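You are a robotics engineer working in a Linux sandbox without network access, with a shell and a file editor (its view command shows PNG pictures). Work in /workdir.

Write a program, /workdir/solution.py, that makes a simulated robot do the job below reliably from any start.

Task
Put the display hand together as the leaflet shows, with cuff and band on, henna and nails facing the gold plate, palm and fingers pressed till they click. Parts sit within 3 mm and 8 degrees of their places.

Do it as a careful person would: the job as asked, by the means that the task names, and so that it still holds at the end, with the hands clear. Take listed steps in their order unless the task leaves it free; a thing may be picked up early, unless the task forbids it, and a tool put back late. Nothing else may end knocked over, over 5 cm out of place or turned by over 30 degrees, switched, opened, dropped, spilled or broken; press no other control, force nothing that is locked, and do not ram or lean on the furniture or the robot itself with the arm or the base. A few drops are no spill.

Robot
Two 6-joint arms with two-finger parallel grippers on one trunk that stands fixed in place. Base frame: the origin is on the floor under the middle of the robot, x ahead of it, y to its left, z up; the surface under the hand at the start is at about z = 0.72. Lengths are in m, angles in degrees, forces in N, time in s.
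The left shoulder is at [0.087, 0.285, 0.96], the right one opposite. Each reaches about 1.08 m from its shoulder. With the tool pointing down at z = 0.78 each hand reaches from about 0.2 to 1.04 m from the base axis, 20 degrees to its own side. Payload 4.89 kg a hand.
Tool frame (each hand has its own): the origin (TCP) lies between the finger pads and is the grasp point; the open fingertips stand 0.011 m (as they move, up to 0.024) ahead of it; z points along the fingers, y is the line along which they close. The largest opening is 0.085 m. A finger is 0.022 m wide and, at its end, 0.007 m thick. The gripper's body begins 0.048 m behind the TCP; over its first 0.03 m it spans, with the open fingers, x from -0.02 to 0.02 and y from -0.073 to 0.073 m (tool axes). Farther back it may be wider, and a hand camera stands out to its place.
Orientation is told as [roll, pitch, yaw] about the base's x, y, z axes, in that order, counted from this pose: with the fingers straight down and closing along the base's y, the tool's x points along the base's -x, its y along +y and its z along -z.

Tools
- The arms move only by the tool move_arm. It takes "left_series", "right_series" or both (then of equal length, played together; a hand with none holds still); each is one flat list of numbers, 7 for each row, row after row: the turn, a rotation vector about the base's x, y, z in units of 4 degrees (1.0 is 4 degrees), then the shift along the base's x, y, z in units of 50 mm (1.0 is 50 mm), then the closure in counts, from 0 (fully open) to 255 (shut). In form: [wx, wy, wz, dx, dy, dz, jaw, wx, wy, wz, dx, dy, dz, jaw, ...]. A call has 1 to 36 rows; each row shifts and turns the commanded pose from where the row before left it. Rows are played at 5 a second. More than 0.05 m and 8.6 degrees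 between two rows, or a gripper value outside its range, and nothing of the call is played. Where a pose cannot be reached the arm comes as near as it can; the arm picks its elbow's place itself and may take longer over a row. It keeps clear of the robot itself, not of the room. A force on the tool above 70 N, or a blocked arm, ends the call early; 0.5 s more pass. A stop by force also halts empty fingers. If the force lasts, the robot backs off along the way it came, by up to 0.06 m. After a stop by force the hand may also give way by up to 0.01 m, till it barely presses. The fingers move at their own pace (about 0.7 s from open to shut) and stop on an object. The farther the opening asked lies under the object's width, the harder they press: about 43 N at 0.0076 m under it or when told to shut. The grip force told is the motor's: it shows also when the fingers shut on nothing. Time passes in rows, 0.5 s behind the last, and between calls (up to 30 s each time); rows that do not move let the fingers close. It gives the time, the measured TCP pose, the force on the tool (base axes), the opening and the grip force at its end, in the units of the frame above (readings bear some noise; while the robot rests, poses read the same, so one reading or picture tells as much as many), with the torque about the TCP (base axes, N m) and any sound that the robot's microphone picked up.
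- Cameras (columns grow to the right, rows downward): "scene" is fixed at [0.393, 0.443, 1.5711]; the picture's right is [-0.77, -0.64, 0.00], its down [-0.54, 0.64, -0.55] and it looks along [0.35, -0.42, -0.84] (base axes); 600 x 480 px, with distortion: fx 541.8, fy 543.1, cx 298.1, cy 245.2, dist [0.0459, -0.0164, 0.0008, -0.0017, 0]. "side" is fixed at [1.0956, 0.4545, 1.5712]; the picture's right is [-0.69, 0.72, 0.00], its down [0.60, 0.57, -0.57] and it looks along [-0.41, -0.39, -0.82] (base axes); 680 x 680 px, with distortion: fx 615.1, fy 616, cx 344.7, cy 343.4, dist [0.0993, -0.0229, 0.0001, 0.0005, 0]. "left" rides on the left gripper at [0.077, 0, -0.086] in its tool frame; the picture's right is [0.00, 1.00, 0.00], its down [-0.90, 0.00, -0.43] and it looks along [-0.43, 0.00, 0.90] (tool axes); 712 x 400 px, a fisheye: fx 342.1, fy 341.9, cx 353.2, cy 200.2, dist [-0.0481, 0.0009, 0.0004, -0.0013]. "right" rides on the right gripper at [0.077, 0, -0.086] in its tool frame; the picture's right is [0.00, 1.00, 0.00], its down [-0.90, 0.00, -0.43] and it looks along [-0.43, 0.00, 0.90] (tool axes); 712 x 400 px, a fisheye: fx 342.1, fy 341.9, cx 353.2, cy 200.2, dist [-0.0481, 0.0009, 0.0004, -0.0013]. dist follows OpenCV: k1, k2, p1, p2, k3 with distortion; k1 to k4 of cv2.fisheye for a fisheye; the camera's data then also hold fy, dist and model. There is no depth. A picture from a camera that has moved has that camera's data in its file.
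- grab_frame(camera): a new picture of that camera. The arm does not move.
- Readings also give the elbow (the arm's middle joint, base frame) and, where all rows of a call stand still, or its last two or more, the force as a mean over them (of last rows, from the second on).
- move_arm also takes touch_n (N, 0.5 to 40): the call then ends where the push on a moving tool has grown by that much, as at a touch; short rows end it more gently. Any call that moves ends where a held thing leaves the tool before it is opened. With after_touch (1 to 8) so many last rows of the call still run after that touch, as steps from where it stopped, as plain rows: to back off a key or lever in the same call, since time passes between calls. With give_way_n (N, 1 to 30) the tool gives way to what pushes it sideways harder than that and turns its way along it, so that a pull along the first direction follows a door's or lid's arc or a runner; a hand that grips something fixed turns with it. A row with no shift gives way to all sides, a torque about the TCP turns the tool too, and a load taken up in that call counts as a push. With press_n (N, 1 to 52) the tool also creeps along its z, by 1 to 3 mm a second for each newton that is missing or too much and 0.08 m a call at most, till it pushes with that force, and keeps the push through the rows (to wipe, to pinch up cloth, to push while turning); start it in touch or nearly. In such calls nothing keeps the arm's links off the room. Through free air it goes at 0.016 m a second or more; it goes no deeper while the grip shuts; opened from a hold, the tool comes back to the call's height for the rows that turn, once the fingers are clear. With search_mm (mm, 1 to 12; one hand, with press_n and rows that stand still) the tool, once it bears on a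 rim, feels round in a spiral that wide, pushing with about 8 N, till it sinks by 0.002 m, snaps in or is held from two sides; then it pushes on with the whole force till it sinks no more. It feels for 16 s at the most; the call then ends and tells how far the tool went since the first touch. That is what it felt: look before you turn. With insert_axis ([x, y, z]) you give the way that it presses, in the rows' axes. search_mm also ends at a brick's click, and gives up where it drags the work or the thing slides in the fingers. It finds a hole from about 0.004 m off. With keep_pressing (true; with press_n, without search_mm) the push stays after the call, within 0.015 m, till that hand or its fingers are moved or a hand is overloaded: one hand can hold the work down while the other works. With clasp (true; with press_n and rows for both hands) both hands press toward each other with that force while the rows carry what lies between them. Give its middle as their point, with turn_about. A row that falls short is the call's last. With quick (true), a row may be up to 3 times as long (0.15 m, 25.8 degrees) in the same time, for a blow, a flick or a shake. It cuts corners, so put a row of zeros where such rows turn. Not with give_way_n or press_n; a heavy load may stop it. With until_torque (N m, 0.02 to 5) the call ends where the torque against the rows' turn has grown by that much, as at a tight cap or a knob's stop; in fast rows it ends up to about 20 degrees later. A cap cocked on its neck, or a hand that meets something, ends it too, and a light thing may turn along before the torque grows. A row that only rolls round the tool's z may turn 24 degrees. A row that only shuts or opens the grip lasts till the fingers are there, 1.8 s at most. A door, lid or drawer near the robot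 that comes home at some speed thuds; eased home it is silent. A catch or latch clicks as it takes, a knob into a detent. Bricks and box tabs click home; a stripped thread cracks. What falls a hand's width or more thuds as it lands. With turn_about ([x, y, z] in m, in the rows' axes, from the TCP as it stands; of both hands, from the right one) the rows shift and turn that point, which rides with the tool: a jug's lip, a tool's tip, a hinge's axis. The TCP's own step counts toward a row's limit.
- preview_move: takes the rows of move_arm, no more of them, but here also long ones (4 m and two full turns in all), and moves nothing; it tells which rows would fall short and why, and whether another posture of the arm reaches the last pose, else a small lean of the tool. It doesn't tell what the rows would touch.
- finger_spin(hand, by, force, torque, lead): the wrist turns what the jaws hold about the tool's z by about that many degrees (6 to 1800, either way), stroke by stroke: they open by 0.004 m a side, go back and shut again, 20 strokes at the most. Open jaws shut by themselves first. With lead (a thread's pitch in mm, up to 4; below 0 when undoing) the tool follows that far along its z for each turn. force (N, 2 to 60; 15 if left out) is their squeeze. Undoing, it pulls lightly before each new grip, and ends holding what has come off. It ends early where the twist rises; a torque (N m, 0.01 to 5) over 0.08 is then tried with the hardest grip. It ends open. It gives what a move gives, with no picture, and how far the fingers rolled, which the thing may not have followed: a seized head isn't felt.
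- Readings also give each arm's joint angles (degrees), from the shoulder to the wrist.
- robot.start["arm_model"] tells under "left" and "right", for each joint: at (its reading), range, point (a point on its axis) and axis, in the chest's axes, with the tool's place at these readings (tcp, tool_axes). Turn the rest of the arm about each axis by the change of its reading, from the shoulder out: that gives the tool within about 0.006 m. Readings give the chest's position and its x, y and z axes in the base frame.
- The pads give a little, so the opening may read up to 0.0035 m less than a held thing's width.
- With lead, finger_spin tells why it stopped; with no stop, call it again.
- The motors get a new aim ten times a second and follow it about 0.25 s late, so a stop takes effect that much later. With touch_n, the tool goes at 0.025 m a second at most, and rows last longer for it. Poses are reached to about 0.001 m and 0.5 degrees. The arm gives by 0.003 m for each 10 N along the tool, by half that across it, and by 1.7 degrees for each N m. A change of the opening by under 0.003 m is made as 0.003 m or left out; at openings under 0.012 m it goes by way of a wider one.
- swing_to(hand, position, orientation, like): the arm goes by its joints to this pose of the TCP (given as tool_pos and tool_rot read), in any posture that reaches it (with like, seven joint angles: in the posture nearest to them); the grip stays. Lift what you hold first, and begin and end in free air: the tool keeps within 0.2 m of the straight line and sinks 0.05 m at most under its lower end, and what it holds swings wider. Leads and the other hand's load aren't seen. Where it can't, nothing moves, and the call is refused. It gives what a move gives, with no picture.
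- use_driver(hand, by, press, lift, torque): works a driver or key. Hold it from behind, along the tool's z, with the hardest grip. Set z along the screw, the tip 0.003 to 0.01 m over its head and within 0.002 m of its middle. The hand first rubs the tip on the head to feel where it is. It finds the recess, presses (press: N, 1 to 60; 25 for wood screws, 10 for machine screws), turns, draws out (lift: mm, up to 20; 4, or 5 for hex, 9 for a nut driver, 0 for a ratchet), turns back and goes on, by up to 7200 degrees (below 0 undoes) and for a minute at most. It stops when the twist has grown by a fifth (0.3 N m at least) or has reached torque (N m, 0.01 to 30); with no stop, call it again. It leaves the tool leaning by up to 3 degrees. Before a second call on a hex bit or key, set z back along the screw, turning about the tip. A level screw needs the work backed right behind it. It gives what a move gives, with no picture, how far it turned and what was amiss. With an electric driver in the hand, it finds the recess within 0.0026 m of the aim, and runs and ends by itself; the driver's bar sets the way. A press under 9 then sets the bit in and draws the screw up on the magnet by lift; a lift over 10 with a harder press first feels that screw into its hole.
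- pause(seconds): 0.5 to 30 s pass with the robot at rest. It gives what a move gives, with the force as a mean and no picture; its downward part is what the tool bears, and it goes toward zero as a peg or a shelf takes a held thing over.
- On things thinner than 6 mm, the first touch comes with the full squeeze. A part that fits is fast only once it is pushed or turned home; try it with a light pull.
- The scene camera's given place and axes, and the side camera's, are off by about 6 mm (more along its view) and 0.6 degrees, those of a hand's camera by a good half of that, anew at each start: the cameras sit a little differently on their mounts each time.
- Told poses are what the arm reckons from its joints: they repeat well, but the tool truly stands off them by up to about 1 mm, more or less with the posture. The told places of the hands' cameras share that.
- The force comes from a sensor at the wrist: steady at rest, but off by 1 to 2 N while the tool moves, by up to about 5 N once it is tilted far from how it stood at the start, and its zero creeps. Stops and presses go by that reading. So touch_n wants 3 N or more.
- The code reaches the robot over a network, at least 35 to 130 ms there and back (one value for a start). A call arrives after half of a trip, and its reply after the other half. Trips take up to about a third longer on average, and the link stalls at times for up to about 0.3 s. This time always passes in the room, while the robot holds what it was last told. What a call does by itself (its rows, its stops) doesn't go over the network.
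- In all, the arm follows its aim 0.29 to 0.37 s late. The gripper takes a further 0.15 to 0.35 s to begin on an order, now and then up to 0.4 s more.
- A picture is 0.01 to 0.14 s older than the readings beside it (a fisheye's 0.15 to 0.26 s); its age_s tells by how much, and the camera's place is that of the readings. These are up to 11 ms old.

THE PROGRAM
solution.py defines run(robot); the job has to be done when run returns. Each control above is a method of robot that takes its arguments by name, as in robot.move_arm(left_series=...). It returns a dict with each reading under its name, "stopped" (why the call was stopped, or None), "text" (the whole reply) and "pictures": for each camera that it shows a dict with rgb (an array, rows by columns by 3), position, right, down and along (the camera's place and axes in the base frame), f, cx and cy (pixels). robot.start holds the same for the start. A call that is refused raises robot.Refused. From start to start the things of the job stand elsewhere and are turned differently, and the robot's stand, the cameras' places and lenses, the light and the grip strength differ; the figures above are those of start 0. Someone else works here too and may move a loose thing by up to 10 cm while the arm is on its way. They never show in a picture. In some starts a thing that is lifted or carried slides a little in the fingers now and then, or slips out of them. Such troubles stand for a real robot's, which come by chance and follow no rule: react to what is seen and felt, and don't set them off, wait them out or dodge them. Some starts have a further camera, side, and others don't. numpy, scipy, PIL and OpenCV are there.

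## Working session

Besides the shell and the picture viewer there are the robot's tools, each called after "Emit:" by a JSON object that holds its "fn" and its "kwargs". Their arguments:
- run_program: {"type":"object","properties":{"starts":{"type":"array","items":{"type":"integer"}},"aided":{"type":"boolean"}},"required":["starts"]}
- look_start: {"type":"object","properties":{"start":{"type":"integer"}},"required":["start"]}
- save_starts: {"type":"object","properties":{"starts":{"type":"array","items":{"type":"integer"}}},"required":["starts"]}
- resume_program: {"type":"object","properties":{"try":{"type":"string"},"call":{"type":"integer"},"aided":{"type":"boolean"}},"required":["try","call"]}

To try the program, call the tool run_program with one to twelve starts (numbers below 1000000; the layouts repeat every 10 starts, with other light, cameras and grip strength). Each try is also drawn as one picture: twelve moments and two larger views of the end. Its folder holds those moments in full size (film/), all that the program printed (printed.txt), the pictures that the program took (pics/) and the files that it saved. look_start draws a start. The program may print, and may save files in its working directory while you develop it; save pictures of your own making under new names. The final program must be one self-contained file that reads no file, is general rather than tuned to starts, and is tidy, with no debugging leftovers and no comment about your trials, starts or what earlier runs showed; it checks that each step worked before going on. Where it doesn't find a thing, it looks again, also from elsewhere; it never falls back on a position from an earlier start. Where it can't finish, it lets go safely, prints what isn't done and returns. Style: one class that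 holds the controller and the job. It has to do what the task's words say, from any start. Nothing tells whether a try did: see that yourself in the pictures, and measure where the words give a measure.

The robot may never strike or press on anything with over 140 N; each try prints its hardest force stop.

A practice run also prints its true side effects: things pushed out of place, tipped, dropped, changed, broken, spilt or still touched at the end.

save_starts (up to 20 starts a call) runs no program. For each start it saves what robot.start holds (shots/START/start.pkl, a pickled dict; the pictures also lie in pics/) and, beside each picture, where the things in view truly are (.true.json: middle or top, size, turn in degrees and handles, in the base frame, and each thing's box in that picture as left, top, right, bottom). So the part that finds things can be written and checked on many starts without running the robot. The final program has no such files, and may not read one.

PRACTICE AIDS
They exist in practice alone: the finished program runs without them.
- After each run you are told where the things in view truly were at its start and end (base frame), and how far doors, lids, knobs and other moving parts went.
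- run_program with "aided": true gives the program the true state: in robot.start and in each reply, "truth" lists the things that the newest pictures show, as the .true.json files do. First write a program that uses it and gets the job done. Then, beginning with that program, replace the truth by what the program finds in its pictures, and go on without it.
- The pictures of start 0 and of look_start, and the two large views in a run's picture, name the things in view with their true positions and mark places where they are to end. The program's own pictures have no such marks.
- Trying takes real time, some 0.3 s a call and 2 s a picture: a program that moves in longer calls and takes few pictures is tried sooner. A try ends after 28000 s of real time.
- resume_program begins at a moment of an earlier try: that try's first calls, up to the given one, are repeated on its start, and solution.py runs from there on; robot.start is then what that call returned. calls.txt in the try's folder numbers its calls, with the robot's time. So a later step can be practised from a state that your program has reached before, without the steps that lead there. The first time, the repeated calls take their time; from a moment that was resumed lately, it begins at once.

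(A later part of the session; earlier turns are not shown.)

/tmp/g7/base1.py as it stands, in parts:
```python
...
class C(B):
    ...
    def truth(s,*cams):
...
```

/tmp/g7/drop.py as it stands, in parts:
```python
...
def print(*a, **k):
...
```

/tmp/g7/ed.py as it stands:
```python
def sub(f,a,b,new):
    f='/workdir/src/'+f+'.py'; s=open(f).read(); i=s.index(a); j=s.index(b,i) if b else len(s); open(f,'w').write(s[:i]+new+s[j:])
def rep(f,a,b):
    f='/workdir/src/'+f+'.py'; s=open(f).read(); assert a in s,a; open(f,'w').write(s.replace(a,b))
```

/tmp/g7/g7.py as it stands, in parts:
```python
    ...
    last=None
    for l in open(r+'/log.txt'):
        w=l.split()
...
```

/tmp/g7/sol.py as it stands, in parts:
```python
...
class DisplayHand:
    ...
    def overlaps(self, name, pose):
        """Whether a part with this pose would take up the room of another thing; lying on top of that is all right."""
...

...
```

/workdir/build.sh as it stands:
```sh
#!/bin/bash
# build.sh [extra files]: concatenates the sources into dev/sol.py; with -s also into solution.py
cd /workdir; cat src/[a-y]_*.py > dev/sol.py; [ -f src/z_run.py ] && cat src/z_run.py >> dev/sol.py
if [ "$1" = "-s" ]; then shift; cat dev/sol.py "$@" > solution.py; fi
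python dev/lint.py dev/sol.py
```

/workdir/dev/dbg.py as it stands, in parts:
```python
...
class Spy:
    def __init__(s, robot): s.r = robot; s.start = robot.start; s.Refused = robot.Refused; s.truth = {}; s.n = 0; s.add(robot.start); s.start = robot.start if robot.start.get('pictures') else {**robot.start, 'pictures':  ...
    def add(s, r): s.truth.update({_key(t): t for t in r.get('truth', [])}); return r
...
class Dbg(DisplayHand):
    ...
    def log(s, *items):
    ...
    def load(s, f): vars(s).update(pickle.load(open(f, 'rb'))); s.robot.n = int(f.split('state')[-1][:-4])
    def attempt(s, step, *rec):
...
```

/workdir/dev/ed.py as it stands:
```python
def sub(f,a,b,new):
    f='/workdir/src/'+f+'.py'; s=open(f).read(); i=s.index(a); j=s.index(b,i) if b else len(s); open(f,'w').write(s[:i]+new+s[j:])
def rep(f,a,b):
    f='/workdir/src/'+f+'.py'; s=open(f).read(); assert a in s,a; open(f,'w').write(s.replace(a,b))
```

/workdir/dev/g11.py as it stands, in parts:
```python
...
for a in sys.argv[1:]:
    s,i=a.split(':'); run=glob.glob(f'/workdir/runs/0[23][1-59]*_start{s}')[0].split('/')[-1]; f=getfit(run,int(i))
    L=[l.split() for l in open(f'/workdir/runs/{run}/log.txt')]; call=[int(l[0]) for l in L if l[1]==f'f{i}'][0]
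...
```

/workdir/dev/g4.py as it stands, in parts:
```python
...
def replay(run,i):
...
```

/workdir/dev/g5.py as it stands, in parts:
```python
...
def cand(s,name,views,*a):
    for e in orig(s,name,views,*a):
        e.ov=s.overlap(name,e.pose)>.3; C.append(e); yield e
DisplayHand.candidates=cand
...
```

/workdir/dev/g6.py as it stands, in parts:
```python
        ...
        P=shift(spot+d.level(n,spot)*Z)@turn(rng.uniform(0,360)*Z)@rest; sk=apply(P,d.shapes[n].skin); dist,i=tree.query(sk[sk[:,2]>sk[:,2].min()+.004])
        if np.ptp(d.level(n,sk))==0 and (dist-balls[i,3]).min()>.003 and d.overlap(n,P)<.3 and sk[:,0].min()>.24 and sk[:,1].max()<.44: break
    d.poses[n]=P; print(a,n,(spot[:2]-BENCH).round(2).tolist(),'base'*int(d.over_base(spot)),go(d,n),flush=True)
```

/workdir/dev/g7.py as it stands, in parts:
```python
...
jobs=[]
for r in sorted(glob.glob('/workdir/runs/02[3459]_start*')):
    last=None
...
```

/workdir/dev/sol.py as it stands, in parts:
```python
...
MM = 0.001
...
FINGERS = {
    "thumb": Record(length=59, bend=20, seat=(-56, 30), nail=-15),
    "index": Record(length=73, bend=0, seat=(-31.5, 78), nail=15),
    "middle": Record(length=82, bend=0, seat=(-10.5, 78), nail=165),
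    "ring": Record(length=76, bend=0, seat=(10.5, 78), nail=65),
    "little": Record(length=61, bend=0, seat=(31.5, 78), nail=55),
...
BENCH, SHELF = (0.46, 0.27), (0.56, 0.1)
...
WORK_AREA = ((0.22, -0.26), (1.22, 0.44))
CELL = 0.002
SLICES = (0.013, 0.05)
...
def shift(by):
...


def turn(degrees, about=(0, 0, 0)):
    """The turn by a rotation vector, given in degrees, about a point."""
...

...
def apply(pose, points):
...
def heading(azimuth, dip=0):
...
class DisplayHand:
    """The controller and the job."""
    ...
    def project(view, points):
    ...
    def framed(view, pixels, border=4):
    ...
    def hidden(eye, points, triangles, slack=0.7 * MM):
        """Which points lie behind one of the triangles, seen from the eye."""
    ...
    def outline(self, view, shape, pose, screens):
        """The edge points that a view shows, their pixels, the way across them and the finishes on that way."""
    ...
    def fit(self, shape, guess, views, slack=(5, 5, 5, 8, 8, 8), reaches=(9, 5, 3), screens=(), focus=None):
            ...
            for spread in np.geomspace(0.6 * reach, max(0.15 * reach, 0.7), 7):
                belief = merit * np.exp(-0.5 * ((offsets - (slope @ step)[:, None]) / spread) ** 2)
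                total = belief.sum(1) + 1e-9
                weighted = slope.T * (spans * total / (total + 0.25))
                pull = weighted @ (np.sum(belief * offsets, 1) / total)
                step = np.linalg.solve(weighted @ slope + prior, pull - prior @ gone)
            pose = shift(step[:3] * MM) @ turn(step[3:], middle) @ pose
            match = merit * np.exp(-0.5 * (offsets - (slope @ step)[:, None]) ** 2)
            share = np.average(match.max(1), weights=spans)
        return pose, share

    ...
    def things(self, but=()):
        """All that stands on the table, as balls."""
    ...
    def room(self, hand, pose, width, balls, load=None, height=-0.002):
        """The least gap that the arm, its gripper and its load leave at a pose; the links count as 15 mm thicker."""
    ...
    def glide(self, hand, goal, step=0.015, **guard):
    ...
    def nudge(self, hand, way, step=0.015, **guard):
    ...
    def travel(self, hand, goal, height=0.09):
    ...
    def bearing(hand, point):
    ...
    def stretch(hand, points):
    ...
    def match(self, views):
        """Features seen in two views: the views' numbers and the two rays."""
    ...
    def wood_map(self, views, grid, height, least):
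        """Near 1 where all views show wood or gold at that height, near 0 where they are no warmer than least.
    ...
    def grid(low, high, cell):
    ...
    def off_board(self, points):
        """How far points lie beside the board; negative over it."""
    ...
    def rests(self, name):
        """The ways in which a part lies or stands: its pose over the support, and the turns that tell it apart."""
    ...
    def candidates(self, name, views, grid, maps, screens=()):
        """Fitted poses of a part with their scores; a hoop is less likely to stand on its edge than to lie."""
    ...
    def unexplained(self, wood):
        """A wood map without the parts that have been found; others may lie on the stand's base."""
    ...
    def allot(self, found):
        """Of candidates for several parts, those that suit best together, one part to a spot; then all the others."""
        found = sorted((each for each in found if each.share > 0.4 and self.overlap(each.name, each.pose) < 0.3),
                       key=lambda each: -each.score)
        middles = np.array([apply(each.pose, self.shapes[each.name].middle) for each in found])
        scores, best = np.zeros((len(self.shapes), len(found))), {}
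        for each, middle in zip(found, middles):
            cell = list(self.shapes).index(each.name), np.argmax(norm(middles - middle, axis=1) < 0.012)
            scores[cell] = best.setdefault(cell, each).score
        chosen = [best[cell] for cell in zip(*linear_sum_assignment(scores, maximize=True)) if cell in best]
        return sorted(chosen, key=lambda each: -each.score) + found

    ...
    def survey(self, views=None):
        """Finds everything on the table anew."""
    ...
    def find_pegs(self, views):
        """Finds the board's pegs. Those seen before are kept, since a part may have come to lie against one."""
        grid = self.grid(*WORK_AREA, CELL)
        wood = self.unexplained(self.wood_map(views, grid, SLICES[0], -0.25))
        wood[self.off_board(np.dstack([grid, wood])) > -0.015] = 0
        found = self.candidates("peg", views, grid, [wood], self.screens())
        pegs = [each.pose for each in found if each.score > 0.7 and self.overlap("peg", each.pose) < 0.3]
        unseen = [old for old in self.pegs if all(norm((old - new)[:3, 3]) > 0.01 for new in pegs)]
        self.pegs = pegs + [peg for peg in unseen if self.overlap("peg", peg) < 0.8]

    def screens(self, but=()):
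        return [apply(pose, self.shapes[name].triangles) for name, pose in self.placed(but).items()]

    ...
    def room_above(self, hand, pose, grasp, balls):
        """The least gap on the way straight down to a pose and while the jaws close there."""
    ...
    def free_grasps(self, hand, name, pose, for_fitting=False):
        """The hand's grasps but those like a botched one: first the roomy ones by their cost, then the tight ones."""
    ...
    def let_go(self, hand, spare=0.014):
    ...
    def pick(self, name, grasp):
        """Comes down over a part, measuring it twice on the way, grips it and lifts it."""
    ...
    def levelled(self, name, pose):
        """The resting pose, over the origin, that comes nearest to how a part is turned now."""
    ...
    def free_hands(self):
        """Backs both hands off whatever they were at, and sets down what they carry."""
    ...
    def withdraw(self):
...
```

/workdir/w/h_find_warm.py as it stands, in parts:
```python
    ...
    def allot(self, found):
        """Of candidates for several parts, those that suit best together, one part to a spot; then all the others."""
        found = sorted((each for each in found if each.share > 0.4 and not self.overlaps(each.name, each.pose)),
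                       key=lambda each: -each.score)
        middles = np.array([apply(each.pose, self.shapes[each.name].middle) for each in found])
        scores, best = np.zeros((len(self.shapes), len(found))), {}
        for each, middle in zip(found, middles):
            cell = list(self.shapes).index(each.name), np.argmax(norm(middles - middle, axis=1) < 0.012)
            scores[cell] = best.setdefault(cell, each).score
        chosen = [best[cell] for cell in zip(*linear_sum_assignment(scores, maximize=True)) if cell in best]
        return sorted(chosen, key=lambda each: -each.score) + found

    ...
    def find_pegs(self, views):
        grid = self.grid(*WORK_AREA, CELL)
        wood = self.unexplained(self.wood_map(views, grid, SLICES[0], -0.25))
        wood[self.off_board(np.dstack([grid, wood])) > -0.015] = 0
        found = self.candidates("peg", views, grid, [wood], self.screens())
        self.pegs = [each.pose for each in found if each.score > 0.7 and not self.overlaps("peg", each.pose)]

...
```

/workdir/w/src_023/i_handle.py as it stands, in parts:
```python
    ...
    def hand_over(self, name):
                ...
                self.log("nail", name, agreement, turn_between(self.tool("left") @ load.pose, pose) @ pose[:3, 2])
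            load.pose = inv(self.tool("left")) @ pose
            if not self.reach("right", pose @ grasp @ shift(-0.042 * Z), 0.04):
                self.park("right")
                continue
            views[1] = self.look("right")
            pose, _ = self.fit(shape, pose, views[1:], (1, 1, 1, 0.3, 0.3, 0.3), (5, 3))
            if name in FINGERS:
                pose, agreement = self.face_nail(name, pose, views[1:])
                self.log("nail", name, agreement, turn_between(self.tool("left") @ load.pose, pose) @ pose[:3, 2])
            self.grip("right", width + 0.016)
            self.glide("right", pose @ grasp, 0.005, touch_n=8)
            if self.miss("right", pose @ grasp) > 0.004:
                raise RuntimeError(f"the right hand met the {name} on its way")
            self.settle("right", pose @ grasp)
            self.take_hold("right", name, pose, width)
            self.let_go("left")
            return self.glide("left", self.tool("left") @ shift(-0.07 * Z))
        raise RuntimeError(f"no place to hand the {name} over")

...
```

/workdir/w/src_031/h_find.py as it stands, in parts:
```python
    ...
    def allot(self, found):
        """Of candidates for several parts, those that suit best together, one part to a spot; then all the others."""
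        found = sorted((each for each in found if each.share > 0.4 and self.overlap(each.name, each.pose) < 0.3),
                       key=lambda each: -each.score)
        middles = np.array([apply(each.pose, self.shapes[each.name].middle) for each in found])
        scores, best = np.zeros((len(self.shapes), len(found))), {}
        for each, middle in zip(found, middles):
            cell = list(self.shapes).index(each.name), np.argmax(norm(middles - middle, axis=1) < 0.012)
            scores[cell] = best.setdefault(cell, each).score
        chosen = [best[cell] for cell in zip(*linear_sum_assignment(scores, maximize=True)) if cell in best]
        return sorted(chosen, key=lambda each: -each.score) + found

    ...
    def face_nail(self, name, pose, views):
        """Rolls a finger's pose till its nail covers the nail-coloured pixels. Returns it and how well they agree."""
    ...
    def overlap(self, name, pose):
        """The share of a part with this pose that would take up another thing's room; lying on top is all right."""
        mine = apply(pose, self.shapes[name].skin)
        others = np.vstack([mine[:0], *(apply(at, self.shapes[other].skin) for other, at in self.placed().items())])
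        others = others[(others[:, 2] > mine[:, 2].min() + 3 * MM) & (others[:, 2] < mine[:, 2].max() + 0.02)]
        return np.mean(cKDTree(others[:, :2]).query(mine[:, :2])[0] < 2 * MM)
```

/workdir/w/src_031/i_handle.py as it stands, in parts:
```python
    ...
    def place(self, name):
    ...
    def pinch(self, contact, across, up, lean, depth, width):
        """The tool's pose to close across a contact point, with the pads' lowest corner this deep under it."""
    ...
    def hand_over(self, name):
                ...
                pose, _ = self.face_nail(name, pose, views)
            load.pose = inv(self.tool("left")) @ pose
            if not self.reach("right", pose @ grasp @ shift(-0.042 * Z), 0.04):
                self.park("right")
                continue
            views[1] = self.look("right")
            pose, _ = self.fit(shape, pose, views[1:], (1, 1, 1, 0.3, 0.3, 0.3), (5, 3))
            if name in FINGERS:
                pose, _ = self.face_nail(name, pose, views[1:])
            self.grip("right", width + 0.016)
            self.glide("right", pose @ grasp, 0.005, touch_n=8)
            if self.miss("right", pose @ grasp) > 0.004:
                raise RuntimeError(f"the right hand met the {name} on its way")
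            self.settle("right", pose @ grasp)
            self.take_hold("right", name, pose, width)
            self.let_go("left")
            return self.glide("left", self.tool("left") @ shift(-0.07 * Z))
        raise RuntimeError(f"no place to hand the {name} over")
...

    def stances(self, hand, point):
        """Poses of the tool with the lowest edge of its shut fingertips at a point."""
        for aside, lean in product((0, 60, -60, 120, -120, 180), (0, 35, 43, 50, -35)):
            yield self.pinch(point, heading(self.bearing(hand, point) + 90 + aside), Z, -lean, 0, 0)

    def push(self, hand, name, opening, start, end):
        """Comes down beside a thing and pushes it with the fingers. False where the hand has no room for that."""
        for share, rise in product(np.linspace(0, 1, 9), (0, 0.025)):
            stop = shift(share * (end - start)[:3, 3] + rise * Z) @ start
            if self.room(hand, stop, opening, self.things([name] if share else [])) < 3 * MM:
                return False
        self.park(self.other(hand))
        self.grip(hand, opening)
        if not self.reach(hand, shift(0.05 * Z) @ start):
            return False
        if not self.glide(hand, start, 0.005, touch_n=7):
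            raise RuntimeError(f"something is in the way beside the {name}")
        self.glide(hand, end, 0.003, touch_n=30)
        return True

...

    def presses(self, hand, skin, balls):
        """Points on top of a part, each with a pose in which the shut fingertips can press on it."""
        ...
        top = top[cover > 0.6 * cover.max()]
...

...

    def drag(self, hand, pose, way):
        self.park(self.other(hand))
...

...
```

```bash
cd /workdir/dev; python - <<'EOF'
from ed import *
sub('i_handle','    def stances','    def push','''    def stances(self, hand, point):
        """Poses of the tool with its shut fingertips at a point: flat, or on an edge."""
        for aside, lean in product(sorted(range(-150, 181, 30), key=abs), (0, 35, 43, 50, -35)):
            yield self.pinch(point, heading(self.bearing(hand, point) + 90 + aside), Z, -lean, 0, 0)

''')
sub('i_handle','    def presses','    def drag','''    def presses(self, hand, name, skin, balls):
        """Points on top of a part, each with a stance to press on it. An edge along a finger would slide off it."""
        top = skin[skin[:, 2] > skin[:, 2].max() - 1.5 * MM]
        cover = cKDTree(top).query_ball_point(top, 0.008, return_length=True)
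        top, ridge = top[cover > 0.6 * cover.max()], self.place(name)[:3, 2] * (name in FINGERS)
        for contact in top[::len(top) // 150 + 1]:
            for pose in self.stances(hand, contact):
                steady = pose[2, 2] < -0.99 or abs(pose[:3, 1] @ ridge) < 0.5
                if steady and all(self.room(hand, shift(rise * Z) @ pose, 0, balls) > 2 * MM for rise in (0.03, 0)):
                    yield contact, pose
                    break

    def strokes(self, hand, name):
        """Ways to drag a part under the fingertips, the best first: the hand, its pose as it touches, and the shift."""
        skin, balls = apply(self.place(name), self.shapes[name].skin), self.things([name])
        around = balls[(balls[:, 2] > skin[:, 2].min() + MM) & (balls[:, 2] < skin[:, 2].max() + 0.01)]
        low, tall = cKDTree(around[:, :2]), cKDTree(balls[balls[:, 2] > self.table + 0.04, :2])
        presses, middle = list(self.presses(hand, name, skin, balls)), skin.mean(0)

        def outcome(way):
            """How awkwardly the part would lie after this shift, and how much of it would be up against something."""
            gaps, headroom = (tree.query((skin + way)[::4, :2])[0] for tree in (low, tall))
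            far = max(self.stretch("left", middle + way) - 0.85, 0) + 0.15 * abs(middle[0] + way[0] - BENCH[0])
            cramped = max(0.03 - gaps.min(), 0) + max(0.08 - headroom.min(), 0)
            return far + 0.3 * cramped, np.maximum(0.006 - gaps, 0).sum()

        before, crush_before = outcome(np.zeros(3))
        ranked = []
        for azimuth in range(0, 360, 10):
            ahead = self.board.pose[:3, :3] @ heading(azimuth)
            for length in np.arange(0.005, 0.125, 0.005):
                after, crush = outcome(length * ahead)
                if crush > 1.4 * crush_before + MM:
                    break
                for contact, pose in presses:
                    spin = 300 * norm((contact - middle - 0.012 * ahead)[:2]) * length * (name not in FINGERS)
                    ranked.append((before - after - length * (0.05 + spin), pose, length * ahead))
        for gain, pose, way in sorted(ranked, key=lambda each: -each[0])[:2000]:
            stops = (shift(share * way + rise * Z) @ pose for share, rise in product((1, 0.5), (0, 0.03)))
            if gain > MM and all(self.room(hand, stop, 0, balls) > 2 * MM for stop in stops):
                yield hand, pose, way

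''')
rep('i_handle','''                pose, _ = self.face_nail(name, pose, views[1:])
''','''                pose, agreement = self.face_nail(name, pose, views[1:])
                if agreement < 0.15:
                    raise RuntimeError(f"what the left hand holds hasn't the nail of the {name}")
''')
rep('h_find','''np.argmax(norm(middles - middle, axis=1) < 0.012)
            scores[cell] = best.setdefault(cell, each).score
''','''np.argmax(norm(middles - middle, axis=1) < 0.014)
            scores[cell] = best.setdefault(cell, each).score ** 4
''')
sub('h_find','''        others = others[(others[:, 2] > mine''',None,'''        column = np.array([2, 2, 15]) * MM
        return np.mean(cKDTree(others / column).query((mine + 0.018 * Z) / column, p=np.inf)[0] < 1)

''')
EOF
tail -8 ../src/h_find.py; head -3 ../src/i_handle.py; cd ..; ./build.sh; cd dev; cat > g12.py <<'EOF'
from g4 import *
orig=DisplayHand.candidates; C=[]
def cand(s,name,views,*a):
    for e in orig(s,name,views,*a):
        m=apply(e.pose,s.shapes[name].middle); near=sorted([v for v in views if s.framed(v,s.project(v,m),15) and not s.hidden(v.pose[:3,3],m[None],v.screens)],key=lambda v:norm(v.pose[:3,3]-m))[:4]
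        e.w=sum(s.outline(v,s.shapes[name],e.pose,[])[4].sum() for v in near); e.ov=s.overlap(name,e.pose); e.m=m; C.append(e); yield e
DisplayHand.candidates=cand
for a in sys.argv[1:]:
    s,i,*names=a.split(':'); C.clear(); d,f,txt=replay(glob.glob(f'/workdir/runs/0[23][1-59]*_start{s}')[0].split('/')[-1],int(i)); out=[txt]
    for n in names:
        for e in sorted([e for e in C if e.name==n],key=lambda e:-e.score)[:5]: out.append(f"  {n} {e.m.round(3).tolist()} tilt{np.degrees(np.arccos(e.pose[2,2].clip(-1,1))):.0f} sh{e.share:.2f} sc{e.score:.2f} ov{e.ov:.2f} w{e.w:.0f}")
    print('\n'.join(out),flush=True)
EOF
export OMP_NUM_THREADS=1 OPENBLAS_NUM_THREADS=1; python g12.py 77:84:band:peg & python g12.py 80:115:middle 79:127; wait
```

```text
    def overlap(self, name, pose):
        """The share of a part with this pose that would take up another thing's room; lying on top is all right."""
        mine = apply(pose, self.shapes[name].skin)
        others = np.vstack([mine[:0], *(apply(at, self.shapes[other].skin) for other, at in self.placed().items())])
        column = np.array([2, 2, 15]) * MM
        return np.mean(cKDTree(others / column).query((mine + 0.018 * Z) / column, p=np.inf)[0] < 1)

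    # ---- Picking up, setting down, handing over ----

    def place(self, name):
80 f115 8s 
  middle [0.431, 0.221, 0.74] tilt112 sh0.77 sc1.15 ov0.00 w152
  middle [0.713, 0.0, 0.736] tilt98 sh0.69 sc1.14 ov0.00 w192
  middle [0.714, -0.0, 0.735] tilt82 sh0.48 sc0.93 ov0.00 w186
  middle [0.686, -0.043, 0.736] tilt93 sh0.55 sc0.91 ov0.00 w188
  middle [0.686, -0.043, 0.736] tilt87 sh0.45 sc0.80 ov0.00 w197
77 f84 15s band err 472 tilt 91/90 at [0.818, 0.003, 0.737] share [0.8]
  band [1.041, 0.091, 0.731] tilt11 sh0.46 sc0.85 ov0.75 w126
  band [1.039, 0.091, 0.735] tilt9 sh0.44 sc0.83 ov0.43 w127
  band [0.478, 0.331, 0.75] tilt91 sh0.80 sc0.79 ov0.00 w0
  band [0.45, 0.333, 0.75] tilt92 sh0.76 sc0.78 ov0.00 w0
  band [0.482, 0.334, 0.723] tilt0 sh0.58 sc0.72 ov0.80 w0
  peg [0.59, -0.05, 0.733] tilt0 sh0.90 sc1.34 ov0.00 w19
  peg [0.661, 0.001, 0.733] tilt0 sh0.87 sc1.32 ov0.00 w20
  peg [0.52, 0.001, 0.733] tilt0 sh0.84 sc1.29 ov0.00 w20
  peg [1.02, -0.029, 0.733] tilt0 sh0.89 sc1.28 ov0.00 w21
  peg [1.042, -0.029, 0.733] tilt0 sh0.89 sc1.28 ov0.00 w20
79 f127 7s middle err 999 tilt -1/92 at [0.171, 0.816, 0.008] share []
```

```bash
cd /workdir/dev; python - <<'EOF'
from ed import *
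rep('d_vision','share = np.average(match.max(1), weights=spans)','share = match.max(1) @ spans / (spans.sum() + 3)')
EOF
cd ..; ./build.sh; cd dev; python - <<'EOF'
from dv import *
d=D; d.fitted={}
R=lambda n,k=0: list(d.rests(n))[k][0]
def ov(a,ka,b,kb,off=(0,0,0)): d.poses={b:R(b,kb)}; return round(float(d.overlap(a,shift(off)@R(a,ka))),2)
print('same',ov('little',0,'ring',0),ov('middle',0,'little',0),ov('thumb',0,'little',0),ov('little',0,'thumb',0),'along20',ov('middle',0,'little',0,(0,.02,0)),'side',ov('middle',0,'little',0,(.017,0,0)),ov('middle',0,'palm',0,(0.062,0,0)))
print('upright on lying',ov('middle',1,'ring',0),ov('middle',1,'palm',0),'lying on upright',ov('ring',0,'middle',1),'up on up',ov('little',1,'middle',1),ov('middle',1,'little',1))
print('band',ov('band',0,'middle',1),ov('band',0,'ring',0),ov('band',0,'ring',0,(0,.03,0)),ov('band',0,'post',0),ov('band',0,'post',0,(0,0,.01)),ov('band',0,'post',0,(0.002,0,.01)),ov('band',1,'ring',0),'beside',ov('band',0,'ring',0,(.019,0,0)))
print('peg',ov('peg',0,'ring',0),ov('peg',0,'ring',0,(.011,0,0)),ov('peg',0,'palm',0),ov('peg',0,'cuff',0,(.028,0,0)),ov('peg',0,'band',0,(.0096,0,0)))
EOF
```

```text
same 0.54 0.4 0.5 0.44 along20 0.39 side 0.04 0.13
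upright on lying 0.21 0.36 lying on upright 0.17 up on up 0.97 0.72
band 1.0 0.79 0.86 0.78 0.0 0.04 0.39 beside 0.05
peg 0.64 0.14 1.0 0.95 0.31
```

```bash
cd /workdir/dev; python - <<'EOF'
from ed import *
rep('h_find','''    def overlap(self, name, pose):
        """The share of a part with this pose that would take up another thing's room; lying on top is all right."""''','''    def overlaps(self, name, pose, share=0.16):
        """Whether this share of a part with this pose would be inside or close under other things."""''')
rep('h_find','p=np.inf)[0] < 1)','p=np.inf)[0] < 1) > share')
rep('h_find','self.overlap(each.name, each.pose) < 0.3','not self.overlaps(each.name, each.pose)')
rep('h_find','self.overlap("peg", each.pose) < 0.3','not self.overlaps("peg", each.pose)')
rep('h_find','self.overlap("peg", peg) < 0.8','not self.overlaps("peg", peg, 0.5)')
EOF
sed -i 's/s\.overlap(name,e\.pose)>\.3/s.overlaps(name,e.pose)/' g5.py; sed -i 's/s\.overlap(/s.overlaps(/' g12.py; sed -i 's/d\.overlap(n,P)<\.3/not d.overlaps(n,P)/' g6.py; sed -i "s#runs/02\[3459\]_start#runs/0[23][159]_start#" g7.py; ls -d ../runs/021* ../runs/0[23][159]* | head -3; cd ..; dev/t6.sh; timeout 400 dev/sims.sh 3 4 5 6 7 9 | sed -E 's/l:[a-z]+\([0-9,]+\) //g'; cd dev; python g4.py 77:71;  python g4.py 80:115 ; python g6.py 77_71:thumb 80_115:middle 68_95:index
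```

```text
../runs/021_start2
../runs/021_start2
../runs/021_start5
0 10 17.4s 1.9 yaw 0.0 7
1 10 16.5s 1.7 yaw 0.0 7
2 10 18.3s 1.6 yaw 0.0 7
3 10 17.8s 1.5 yaw 0.0 6
4 10 17.9s 1.3 yaw 0.0 7
5 10 16.2s 1.8 yaw 0.0 7
6 10 17.1s 1.9 yaw 0.0 7
7 10 17.7s 2.5 yaw 0.0 6
8 10 16.9s 2.6 yaw 0.0 8
9 10 17.1s 2.2 yaw 0.0 7
3 8 12s 3095 @0.46,0.27 @0.70,0.07 @0.34,0.09 r:cuff(0,39) ldrag-palm[-104.   60.]lean35 r:middle(0,43) @0.60,0.01 r:band(0,49)
4 8 12s 3043 @0.46,0.27 @0.56,0.05 @0.72,0.07 r:cuff(0,36) ldrag-palm[-104.   60.]lean35 r:middle(0,43) r:band(0,19)
5 8 17s 3297 @0.34,0.15 @0.46,0.27 @0.58,0.03 @0.72,0.07 r:cuff(0,41) PULL ldrag-palm[-120.    0.]lean50 ldrag-palm[-92.  77.]lean35 r:middle(0,43) r:band(0,39)
6 8 13s 3390 @0.34,0.07 @0.46,0.27 @0.72,0.03 @0.58,0.05 @0.78,-0.03 r:cuff(0,10) ldrag-palm[-54. -10.]lean50 ldrag-palm[-118.   21.]lean43 r:middle(0,43) @0.73,0.04 r:band(0,32)
7 8 11s 3031 @0.46,0.27 @0.70,0.09 @0.34,0.11 r:cuff(0,50) ldrag-palm[-41. 113.]lean35 r:middle(0,43) r:band(0,37)
9 8 14s 3084 @0.46,0.27 @0.58,0.03 @0.34,0.09 r:cuff(0,39) ldrag-palm[-118.  -21.]lean50 ldrag-palm[-77.  92.]lean35 r:middle(0,43) r:band(0,39)
77 f71 14s 
80 f115 9s 
77_71:thumb ok 3s ldrag-thumb[-110.    0.]lean0 l:thumb(12,3)
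80_115:middle ok 4s l:middle(10,3) @0.68,0.09 r:middle(0,50)
68_95:index ok 3s ldrag-index[-30.   0.]lean0 l:index(2,9)
```

```bash
cd /workdir/dev; cat > g13.py <<'EOF'
from dv import *
TRUE=np.array([(520,0),(520,90),(590,-50),(660,0),(1019,-30),(1041,-30)])*MM
for s in map(int,sys.argv[1:]):
    d,S,T=pickle.load(open(f'/tmp/sv{s}.pkl','rb')); V=S['left']; g=d.grid(*WORK_AREA,CELL); w=d.unexplained(d.wood_map(V,g,SLICES[0],-.25)); w[d.off_board(np.dstack([g,w]))>-.015]=0; out=[]
    for e in d.candidates('peg',V,g,[w],d.screens()):
        o=max([t for t in np.arange(0,1,.02) if d.overlaps('peg',e.pose,t)],default=0); true=norm(TRUE-e.pose[:2,3],axis=1).min()<.011
        if (e.score>.7 and not true) or (true and (o>0 or e.score<1)): out.append(f"{'T' if true else 'f'}({e.pose[0,3]*1000:.0f},{e.pose[1,3]*1000:.0f}) sh{e.share:.2f} sc{e.score:.2f} ov{o:.2f}")
    print(s,' | '.join(out),flush=True)
EOF
export OMP_NUM_THREADS=1 OPENBLAS_NUM_THREADS=1; python g13.py 0 1 2 3 4 & python g13.py 5 6 7 8 9; wait
```

```text
5 f(1113,-93) sh0.26 sc0.72 ov0.38
0 
6 T(1040,-29) sh0.56 sc0.96 ov0.00 | f(715,41) sh0.50 sc0.73 ov0.98
1 
7 T(521,90) sh0.52 sc0.98 ov0.18
2 f(864,-112) sh0.23 sc0.72 ov0.38
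8 f(696,143) sh0.41 sc0.74 ov0.00
3 T(1019,-31) sh0.60 sc1.02 ov0.38 | f(708,146) sh0.51 sc0.79 ov0.98
9 f(989,-77) sh0.24 sc0.70 ov0.56 | T(1042,-30) sh0.54 sc0.95 ov0.00 | T(1020,-31) sh0.67 sc1.00 ov0.00 | f(771,-52) sh0.47 sc0.74 ov0.70
4 
```

```bash
cd /workdir/dev; python - <<'EOF'
from ed import *
sub('h_find','        found = self.candidates("peg"','    def screens','''        pegs = [each.pose for each in self.candidates("peg", views, grid, [wood], self.screens()) if each.score > 0.82]
        pegs += [old for old in self.pegs if all(norm((old - new)[:3, 3]) > 0.01 for new in pegs)]
        self.pegs = [peg for peg in pegs if not self.overlaps("peg", peg, 0.5)]

''')
EOF
sed -i "s#runs/0\[23\]\[159\]_start\*')#runs/02[59]_start*')+glob.glob('/workdir/runs/031_start*')#; s#    for l in open(r+'/log.txt'):#    for l in (open(r+'/log.txt') if os.path.exists(r+'/log.txt') else []):#" g7.py; cd ..; grep -n "STATE\|STEP" runs/031_start77/log.txt | head -12 | tr '\n' ';'; cat dev/edge.py
```

```text
1:1 f0 STATE;2:1 f0 STEP first_look 1.2 1;12:63 f2 STATE;13:63 f2 STEP lay_out 125.2 166;33:166 f11 STATE;34:166 f11 STEP ('cuff',) 328.5 433;71:313 f34 STATE;72:313 f34 STEP ('palm',) 585.5 772;143:647 f67 STATE;144:647 f67 STEP ('thumb',) 1217 1674;311:1621 f99 STATE;312:1621 f99 STEP ('index',) 3308 4094;class Edge(Dbg):
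    def stand_up(s, name, spot, yaw):
        """Practice only: sets a hoop on its edge."""
        pose = s.poses[name]; balls = s.things([name]); r = s.shapes[name].high[0]
        for g in s.free_grasps('left', name, pose):
            if -g.pose[2, 2] > 0.72: continue
            for sign, dy in product((1, -1), (0, 180)):
                P = turn(sign * 90 * g.pose[:3, 1]) @ pose
                P = turn((yaw + dy - np.degrees(np.arctan2(P[1, 2], P[0, 2]))) * Z) @ P
                at = np.array([*spot, 0.]); P = shift(at + (s.level(name, at) + r) * Z - apply(P, s.shapes[name].middle)) @ P
                goal = P @ inv(pose) @ g.pose
                if goal[2, 2] > 0: continue
                goal = shift(max(0, s.level(name, at) - s.table + .0005 - s.headroom(goal, g.width)) * Z) @ goal
                if s.room_above('left', goal, g, balls) > MM:
                    s.pick(name, g); s.travel('left', shift(.05 * Z) @ goal, .04); s.glide('left', goal, .002, touch_n=5)
                    s.let_go('left'); s.nudge('left', .08 * Z); return True
        s.log('NOPLACE', name, spot)
    def report(s, name):
        t = s.robot.truth[name]; print(name, 'true', t['centre'], t['tilt'], 'found', (s.middle(name).round(3).tolist(), round(np.degrees(np.arccos(min(1, s.poses[name][2, 2]))))) if name in s.poses else None)
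    def topple(s, name): s.report(name); super().topple(name); print('toppled', s.reading['time'])
def run(robot):
    d = Edge(Spy(robot)); d.load('/workdir/w/state63.pkl'); d.robot.n = 129; rec = (d.free_hands, d.withdraw, d.survey)
    d.free_hands(); d.withdraw(); d.survey(); d.attempt(partial(d.carry_near, 'band'), *rec)
    for name, spot, yaw in (('cuff', (.72, .08), 30), ('band', (.96, .05), -20), ('cuff', (.68, .26), -40), ('band', (.62, .27), 10)):
        d.attempt(partial(d.stand_up, name, spot, yaw), *rec); d.survey(); d.report(name); d.attempt(partial(d.carry_near, name), *rec)
TRIES = 3
```

```bash
cd /workdir; cp runs/031_start77/state647.pkl w/; cat > dev/gutter.py <<'EOF'
class Gutter(Dbg):
    def dump(s, name, spot, yaw):
        """Practice only: lets a part fall from a little over a spot."""
        pose = s.poses[name]; balls = s.things([name]); L = s.levelled(name, pose)
        L = turn((yaw - np.degrees(np.arctan2(L[1, 2], L[0, 2]))) * Z) @ L
        for up in (.01, .016, .024, .032):
            for g in islice(s.free_grasps('left', name, pose), 40):
                P = shift((*spot, s.table + up)) @ L; goal = P @ inv(pose) @ g.pose
                for roll in (0, 15, 30):
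                    G = turn(-roll * X * (spot[1] < 0), apply(P, s.shapes[name].middle)) @ goal
                    if s.room_above('left', G, Record(width=g.width, opening=g.width + .006), balls) > MM:
                        s.pick(name, g); s.travel('left', shift(.05 * Z) @ G, .04); s.glide('left', G, .003, touch_n=5)
                        s.let_go('left', .006); s.nudge('left', .08 * Z); return True
        s.log('NOPLACE', name, spot)
    def report(s, name):
        t = s.robot.truth[name]; print(s.robot.n, name, 'true', t['centre'], t['tilt'], 'found', (s.middle(name).round(3).tolist(), round(np.degrees(np.arccos(min(1, s.poses[name][2, 2]))))) if name in s.poses else None)
    def strokes(s, hand, name): s.report(name); return super().strokes(hand, name)
def run(robot):
    d = Gutter(Spy(robot)); d.load('/workdir/w/state647.pkl'); d.robot.n = 660; rec = (d.free_hands, d.withdraw, d.survey)
    d.free_hands(); d.withdraw(); d.survey(); print(d.attempt(partial(d.carry_near, 'thumb'), *rec))
    for name, spot, yaw in (('little', (.7, -.132), 0), ('ring', (.8, -.132), 180), ('index', (.7, .177), 0), ('thumb', (.72, -.132), 0)):
        d.attempt(partial(d.dump, name, spot, yaw), *rec); d.survey(); d.report(name); print(d.attempt(partial(d.carry_near, name), *rec))
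TRIES = 1
EOF
./build.sh -s dev/dbg.py dev/gutter.py
```

```text
(no output)
```

Emit:
{"fn": "resume_program", "kwargs": {"try": "031_start77", "call": 660, "aided": true}}

```text
start 77: the program crashed; ended at 1242 s after 0 calls; force stops 0; side effects: none; picture: runs/032_start77/film.png
truly, at the start (base frame, m): wrist stand middle [0.911, 0.088, 0.766], turned -82.0 degrees; jewelled cuff middle [0.717, 0.183, 0.732], turned -13.0 degrees; wedding band middle [1.04, 0.09, 0.741], turned 180.0 degrees; wooden palm middle [0.91, -0.052, 0.739], turned -108.0 degrees; wooden thumb middle [0.47, -0.037, 0.735], turned -57.0 degrees; wooden index finger middle [0.536, 0.062, 0.735], turned 45.0 degrees; wooden middle finger middle [0.61, 0.09, 0.768], turned 100.0 degrees; wooden ring finger middle [0.789, -0.005, 0.735], turned 3.0 degrees; wooden little finger middle [0.729, -0.062, 0.735], turned 23.0 degrees; display hand leaflet middle [0.781, -0.242, 0.853], turned 180.0 degrees; teal pile middle [0.321, -0.088, 0.77], turned 0.0 degrees; folded baby t-shirt middle [0.323, -0.081, 0.75], turned 1.0 degrees; folded baby t-shirt middle [0.321, -0.085, 0.73], turned -1.0 degrees; blue felt board middle [0.79, 0.02, 0.731], turned 180.0 degrees
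truly, at the end (base frame, m): wrist stand middle [0.461, 0.29, 0.759], turned 176.0 degrees; jewelled cuff middle [0.461, 0.291, 0.748], turned -168.0 degrees; wedding band middle [0.818, 0.003, 0.737], turned -95.0 degrees; wooden palm middle [0.473, 0.289, 0.831], turned 176.0 degrees; wooden thumb middle [0.581, -0.133, 0.728], turned 40.0 degrees; wooden index finger middle [0.539, 0.066, 0.735], turned 61.0 degrees; wooden middle finger middle [0.61, 0.09, 0.768], turned 100.0 degrees; wooden ring finger middle [0.789, -0.005, 0.735], turned 3.0 degrees; wooden little finger middle [0.729, -0.062, 0.735], turned 23.0 degrees; teal pile middle [0.321, -0.088, 0.77], turned 0.0 degrees; folded baby t-shirt middle [0.323, -0.081, 0.75], turned 1.0 degrees; folded baby t-shirt middle [0.321, -0.085, 0.73], turned -1.0 degrees; blue felt board middle [0.79, 0.02, 0.731], turned 180.0 degrees; display hand leaflet middle [0.781, -0.242, 0.853], turned 180.0 degrees
Traceback (most recent call last):
  File "solution.py", line 1862, in run
    d = Gutter(Spy(robot)); d.load('/workdir/w/state647.pkl'); d.robot.n = 660; rec = (d.free_hands, d.withdraw, d.survey)
  File "solution.py", line 125, in __init__
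    self.mounts = {hand: inv(self.tool(hand)) @ self.told_camera(robot.start["pictures"][hand]) for hand in HANDS}
                                                                 ~~~~~~~~~~~~~~~~~~~~~~~^^^^^^
KeyError: 'right'
```

```bash
cd /workdir; sed -i "s/robot.start if robot.start.get('pictures') else/robot.start if len(robot.start.get('pictures') or ()) > 1 else/" dev/dbg.py; sed -i "s/else {\*\*robot.start, 'pictures'/else {**robot.pause(seconds=0.5), 'pictures'/" dev/dbg.py; ./build.sh -s dev/dbg.py dev/gutter.py
```

```text
(no output)
```

Emit:
{"fn": "resume_program", "kwargs": {"try": "031_start77", "call": 660, "aided": true}}

```text
start 77: the program ran to its end; ended at 4144 s after 1339 calls; force stops 1, the hardest at 70 N; side effects: none; picture: runs/033_start77/film.png
truly, at the start (base frame, m): wrist stand middle [0.911, 0.088, 0.766], turned -82.0 degrees; jewelled cuff middle [0.717, 0.183, 0.732], turned -13.0 degrees; wedding band middle [1.04, 0.09, 0.741], turned 180.0 degrees; wooden palm middle [0.91, -0.052, 0.739], turned -108.0 degrees; wooden thumb middle [0.47, -0.037, 0.735], turned -57.0 degrees; wooden index finger middle [0.536, 0.062, 0.735], turned 45.0 degrees; wooden middle finger middle [0.61, 0.09, 0.768], turned 100.0 degrees; wooden ring finger middle [0.789, -0.005, 0.735], turned 3.0 degrees; wooden little finger middle [0.729, -0.062, 0.735], turned 23.0 degrees; display hand leaflet middle [0.781, -0.242, 0.853], turned 180.0 degrees; teal pile middle [0.321, -0.088, 0.77], turned 0.0 degrees; folded baby t-shirt middle [0.323, -0.081, 0.75], turned 1.0 degrees; folded baby t-shirt middle [0.321, -0.085, 0.73], turned -1.0 degrees; blue felt board middle [0.79, 0.02, 0.731], turned 180.0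 degrees
truly, at the end (base frame, m): wrist stand middle [0.461, 0.29, 0.759], turned 176.0 degrees; jewelled cuff middle [0.461, 0.291, 0.748], turned -168.0 degrees; wedding band middle [0.818, 0.003, 0.737], turned -95.0 degrees; wooden palm middle [0.473, 0.289, 0.831], turned 176.0 degrees; wooden thumb middle [0.57, -0.139, 0.728], turned 52.0 degrees; wooden index finger middle [0.7, 0.184, 0.728], turned 86.0 degrees; wooden middle finger middle [0.61, 0.09, 0.768], turned 100.0 degrees; wooden ring finger middle [0.8, -0.136, 0.728], turned 96.0 degrees; wooden little finger middle [0.7, -0.138, 0.728], turned 81.0 degrees; teal pile middle [0.315, -0.089, 0.77], turned 0.0 degrees; folded baby t-shirt middle [0.323, -0.081, 0.75], turned 1.0 degrees; folded baby t-shirt middle [0.321, -0.085, 0.73], turned -1.0 degrees
710 thumb true [0.581, -0.133, 0.728] 110 found ([0.582, -0.133, 0.73], 87)
765 thumb true [0.577, -0.133, 0.728] 110 found ([0.578, -0.133, 0.729], 109)
820 thumb true [0.576, -0.133, 0.728] 110 found ([0.577, -0.133, 0.729], 108)
875 thumb true [0.573, -0.133, 0.728] 110 found ([0.575, -0.133, 0.729], 108)
931 thumb true [0.572, -0.134, 0.728] 110 found ([0.573, -0.133, 0.729], 108)
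986 thumb true [0.572, -0.135, 0.728] 110 found ([0.573, -0.135, 0.729], 110)
1042 thumb true [0.572, -0.135, 0.728] 110 found ([0.574, -0.136, 0.729], 109)
1098 thumb true [0.573, -0.136, 0.728] 110 found ([0.574, -0.136, 0.729], 109)
Trouble: the thumb stays out of reach.
False
1224 little true [0.699, -0.135, 0.728] 93 found ([0.699, -0.135, 0.729], 93)
1225 little true [0.699, -0.135, 0.728] 93 found ([0.699, -0.135, 0.729], 93)
1281 little true [0.699, -0.134, 0.728] 93 found ([0.699, -0.135, 0.729], 92)
1337 little true [0.699, -0.136, 0.728] 93 found ([0.699, -0.136, 0.729], 92)
Trouble: stopped in row 5 (left hand): the force on the tool passed its limit at 70 N (the readings are from after the stop); the commanded pose is now the measured one.
False
1415 ring true [0.8, -0.136, 0.728] 92 found ([0.801, -0.136, 0.729], 91)
1416 ring true [0.8, -0.136, 0.728] 92 found ([0.801, -0.136, 0.729], 91)
1416 ring true [0.8, -0.136, 0.728] 92 found ([0.801, -0.136, 0.729], 91)
Trouble: the ring stays out of reach.
False
1486 index true [0.7, 0.184, 0.728] 92 found ([0.699, 0.185, 0.728], 93)
Trouble: something is in the way over the index.
False
1550 thumb true [0.572, -0.137, 0.728] 110 found ([0.573, -0.137, 0.729], 109)
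1551 thumb true [0.572, -0.137, 0.728] 110 found ([0.573, -0.137, 0.729], 109)
1606 thumb true [0.568, -0.137, 0.728] 110 found ([0.569, -0.138, 0.729], 109)
1606 thumb true [0.568, -0.137, 0.728] 110 found ([0.569, -0.138, 0.729], 109)
1660 thumb true [0.568, -0.137, 0.728] 110 found ([0.569, -0.137, 0.729], 108)
1716 thumb true [0.569, -0.138, 0.728] 110 found ([0.57, -0.138, 0.729], 108)
1772 thumb true [0.57, -0.138, 0.728] 110 found ([0.571, -0.138, 0.729], 107)
1828 thumb true [0.57, -0.138, 0.728] 110 found ([0.571, -0.138, 0.729], 108)
1884 thumb true [0.57, -0.138, 0.728] 110 found ([0.571, -0.138, 0.729], 110)
1940 thumb true [0.57, -0.139, 0.728] 110 found ([0.572, -0.139, 0.729], 107)
Trouble: the thumb stays out of reach.
False
```

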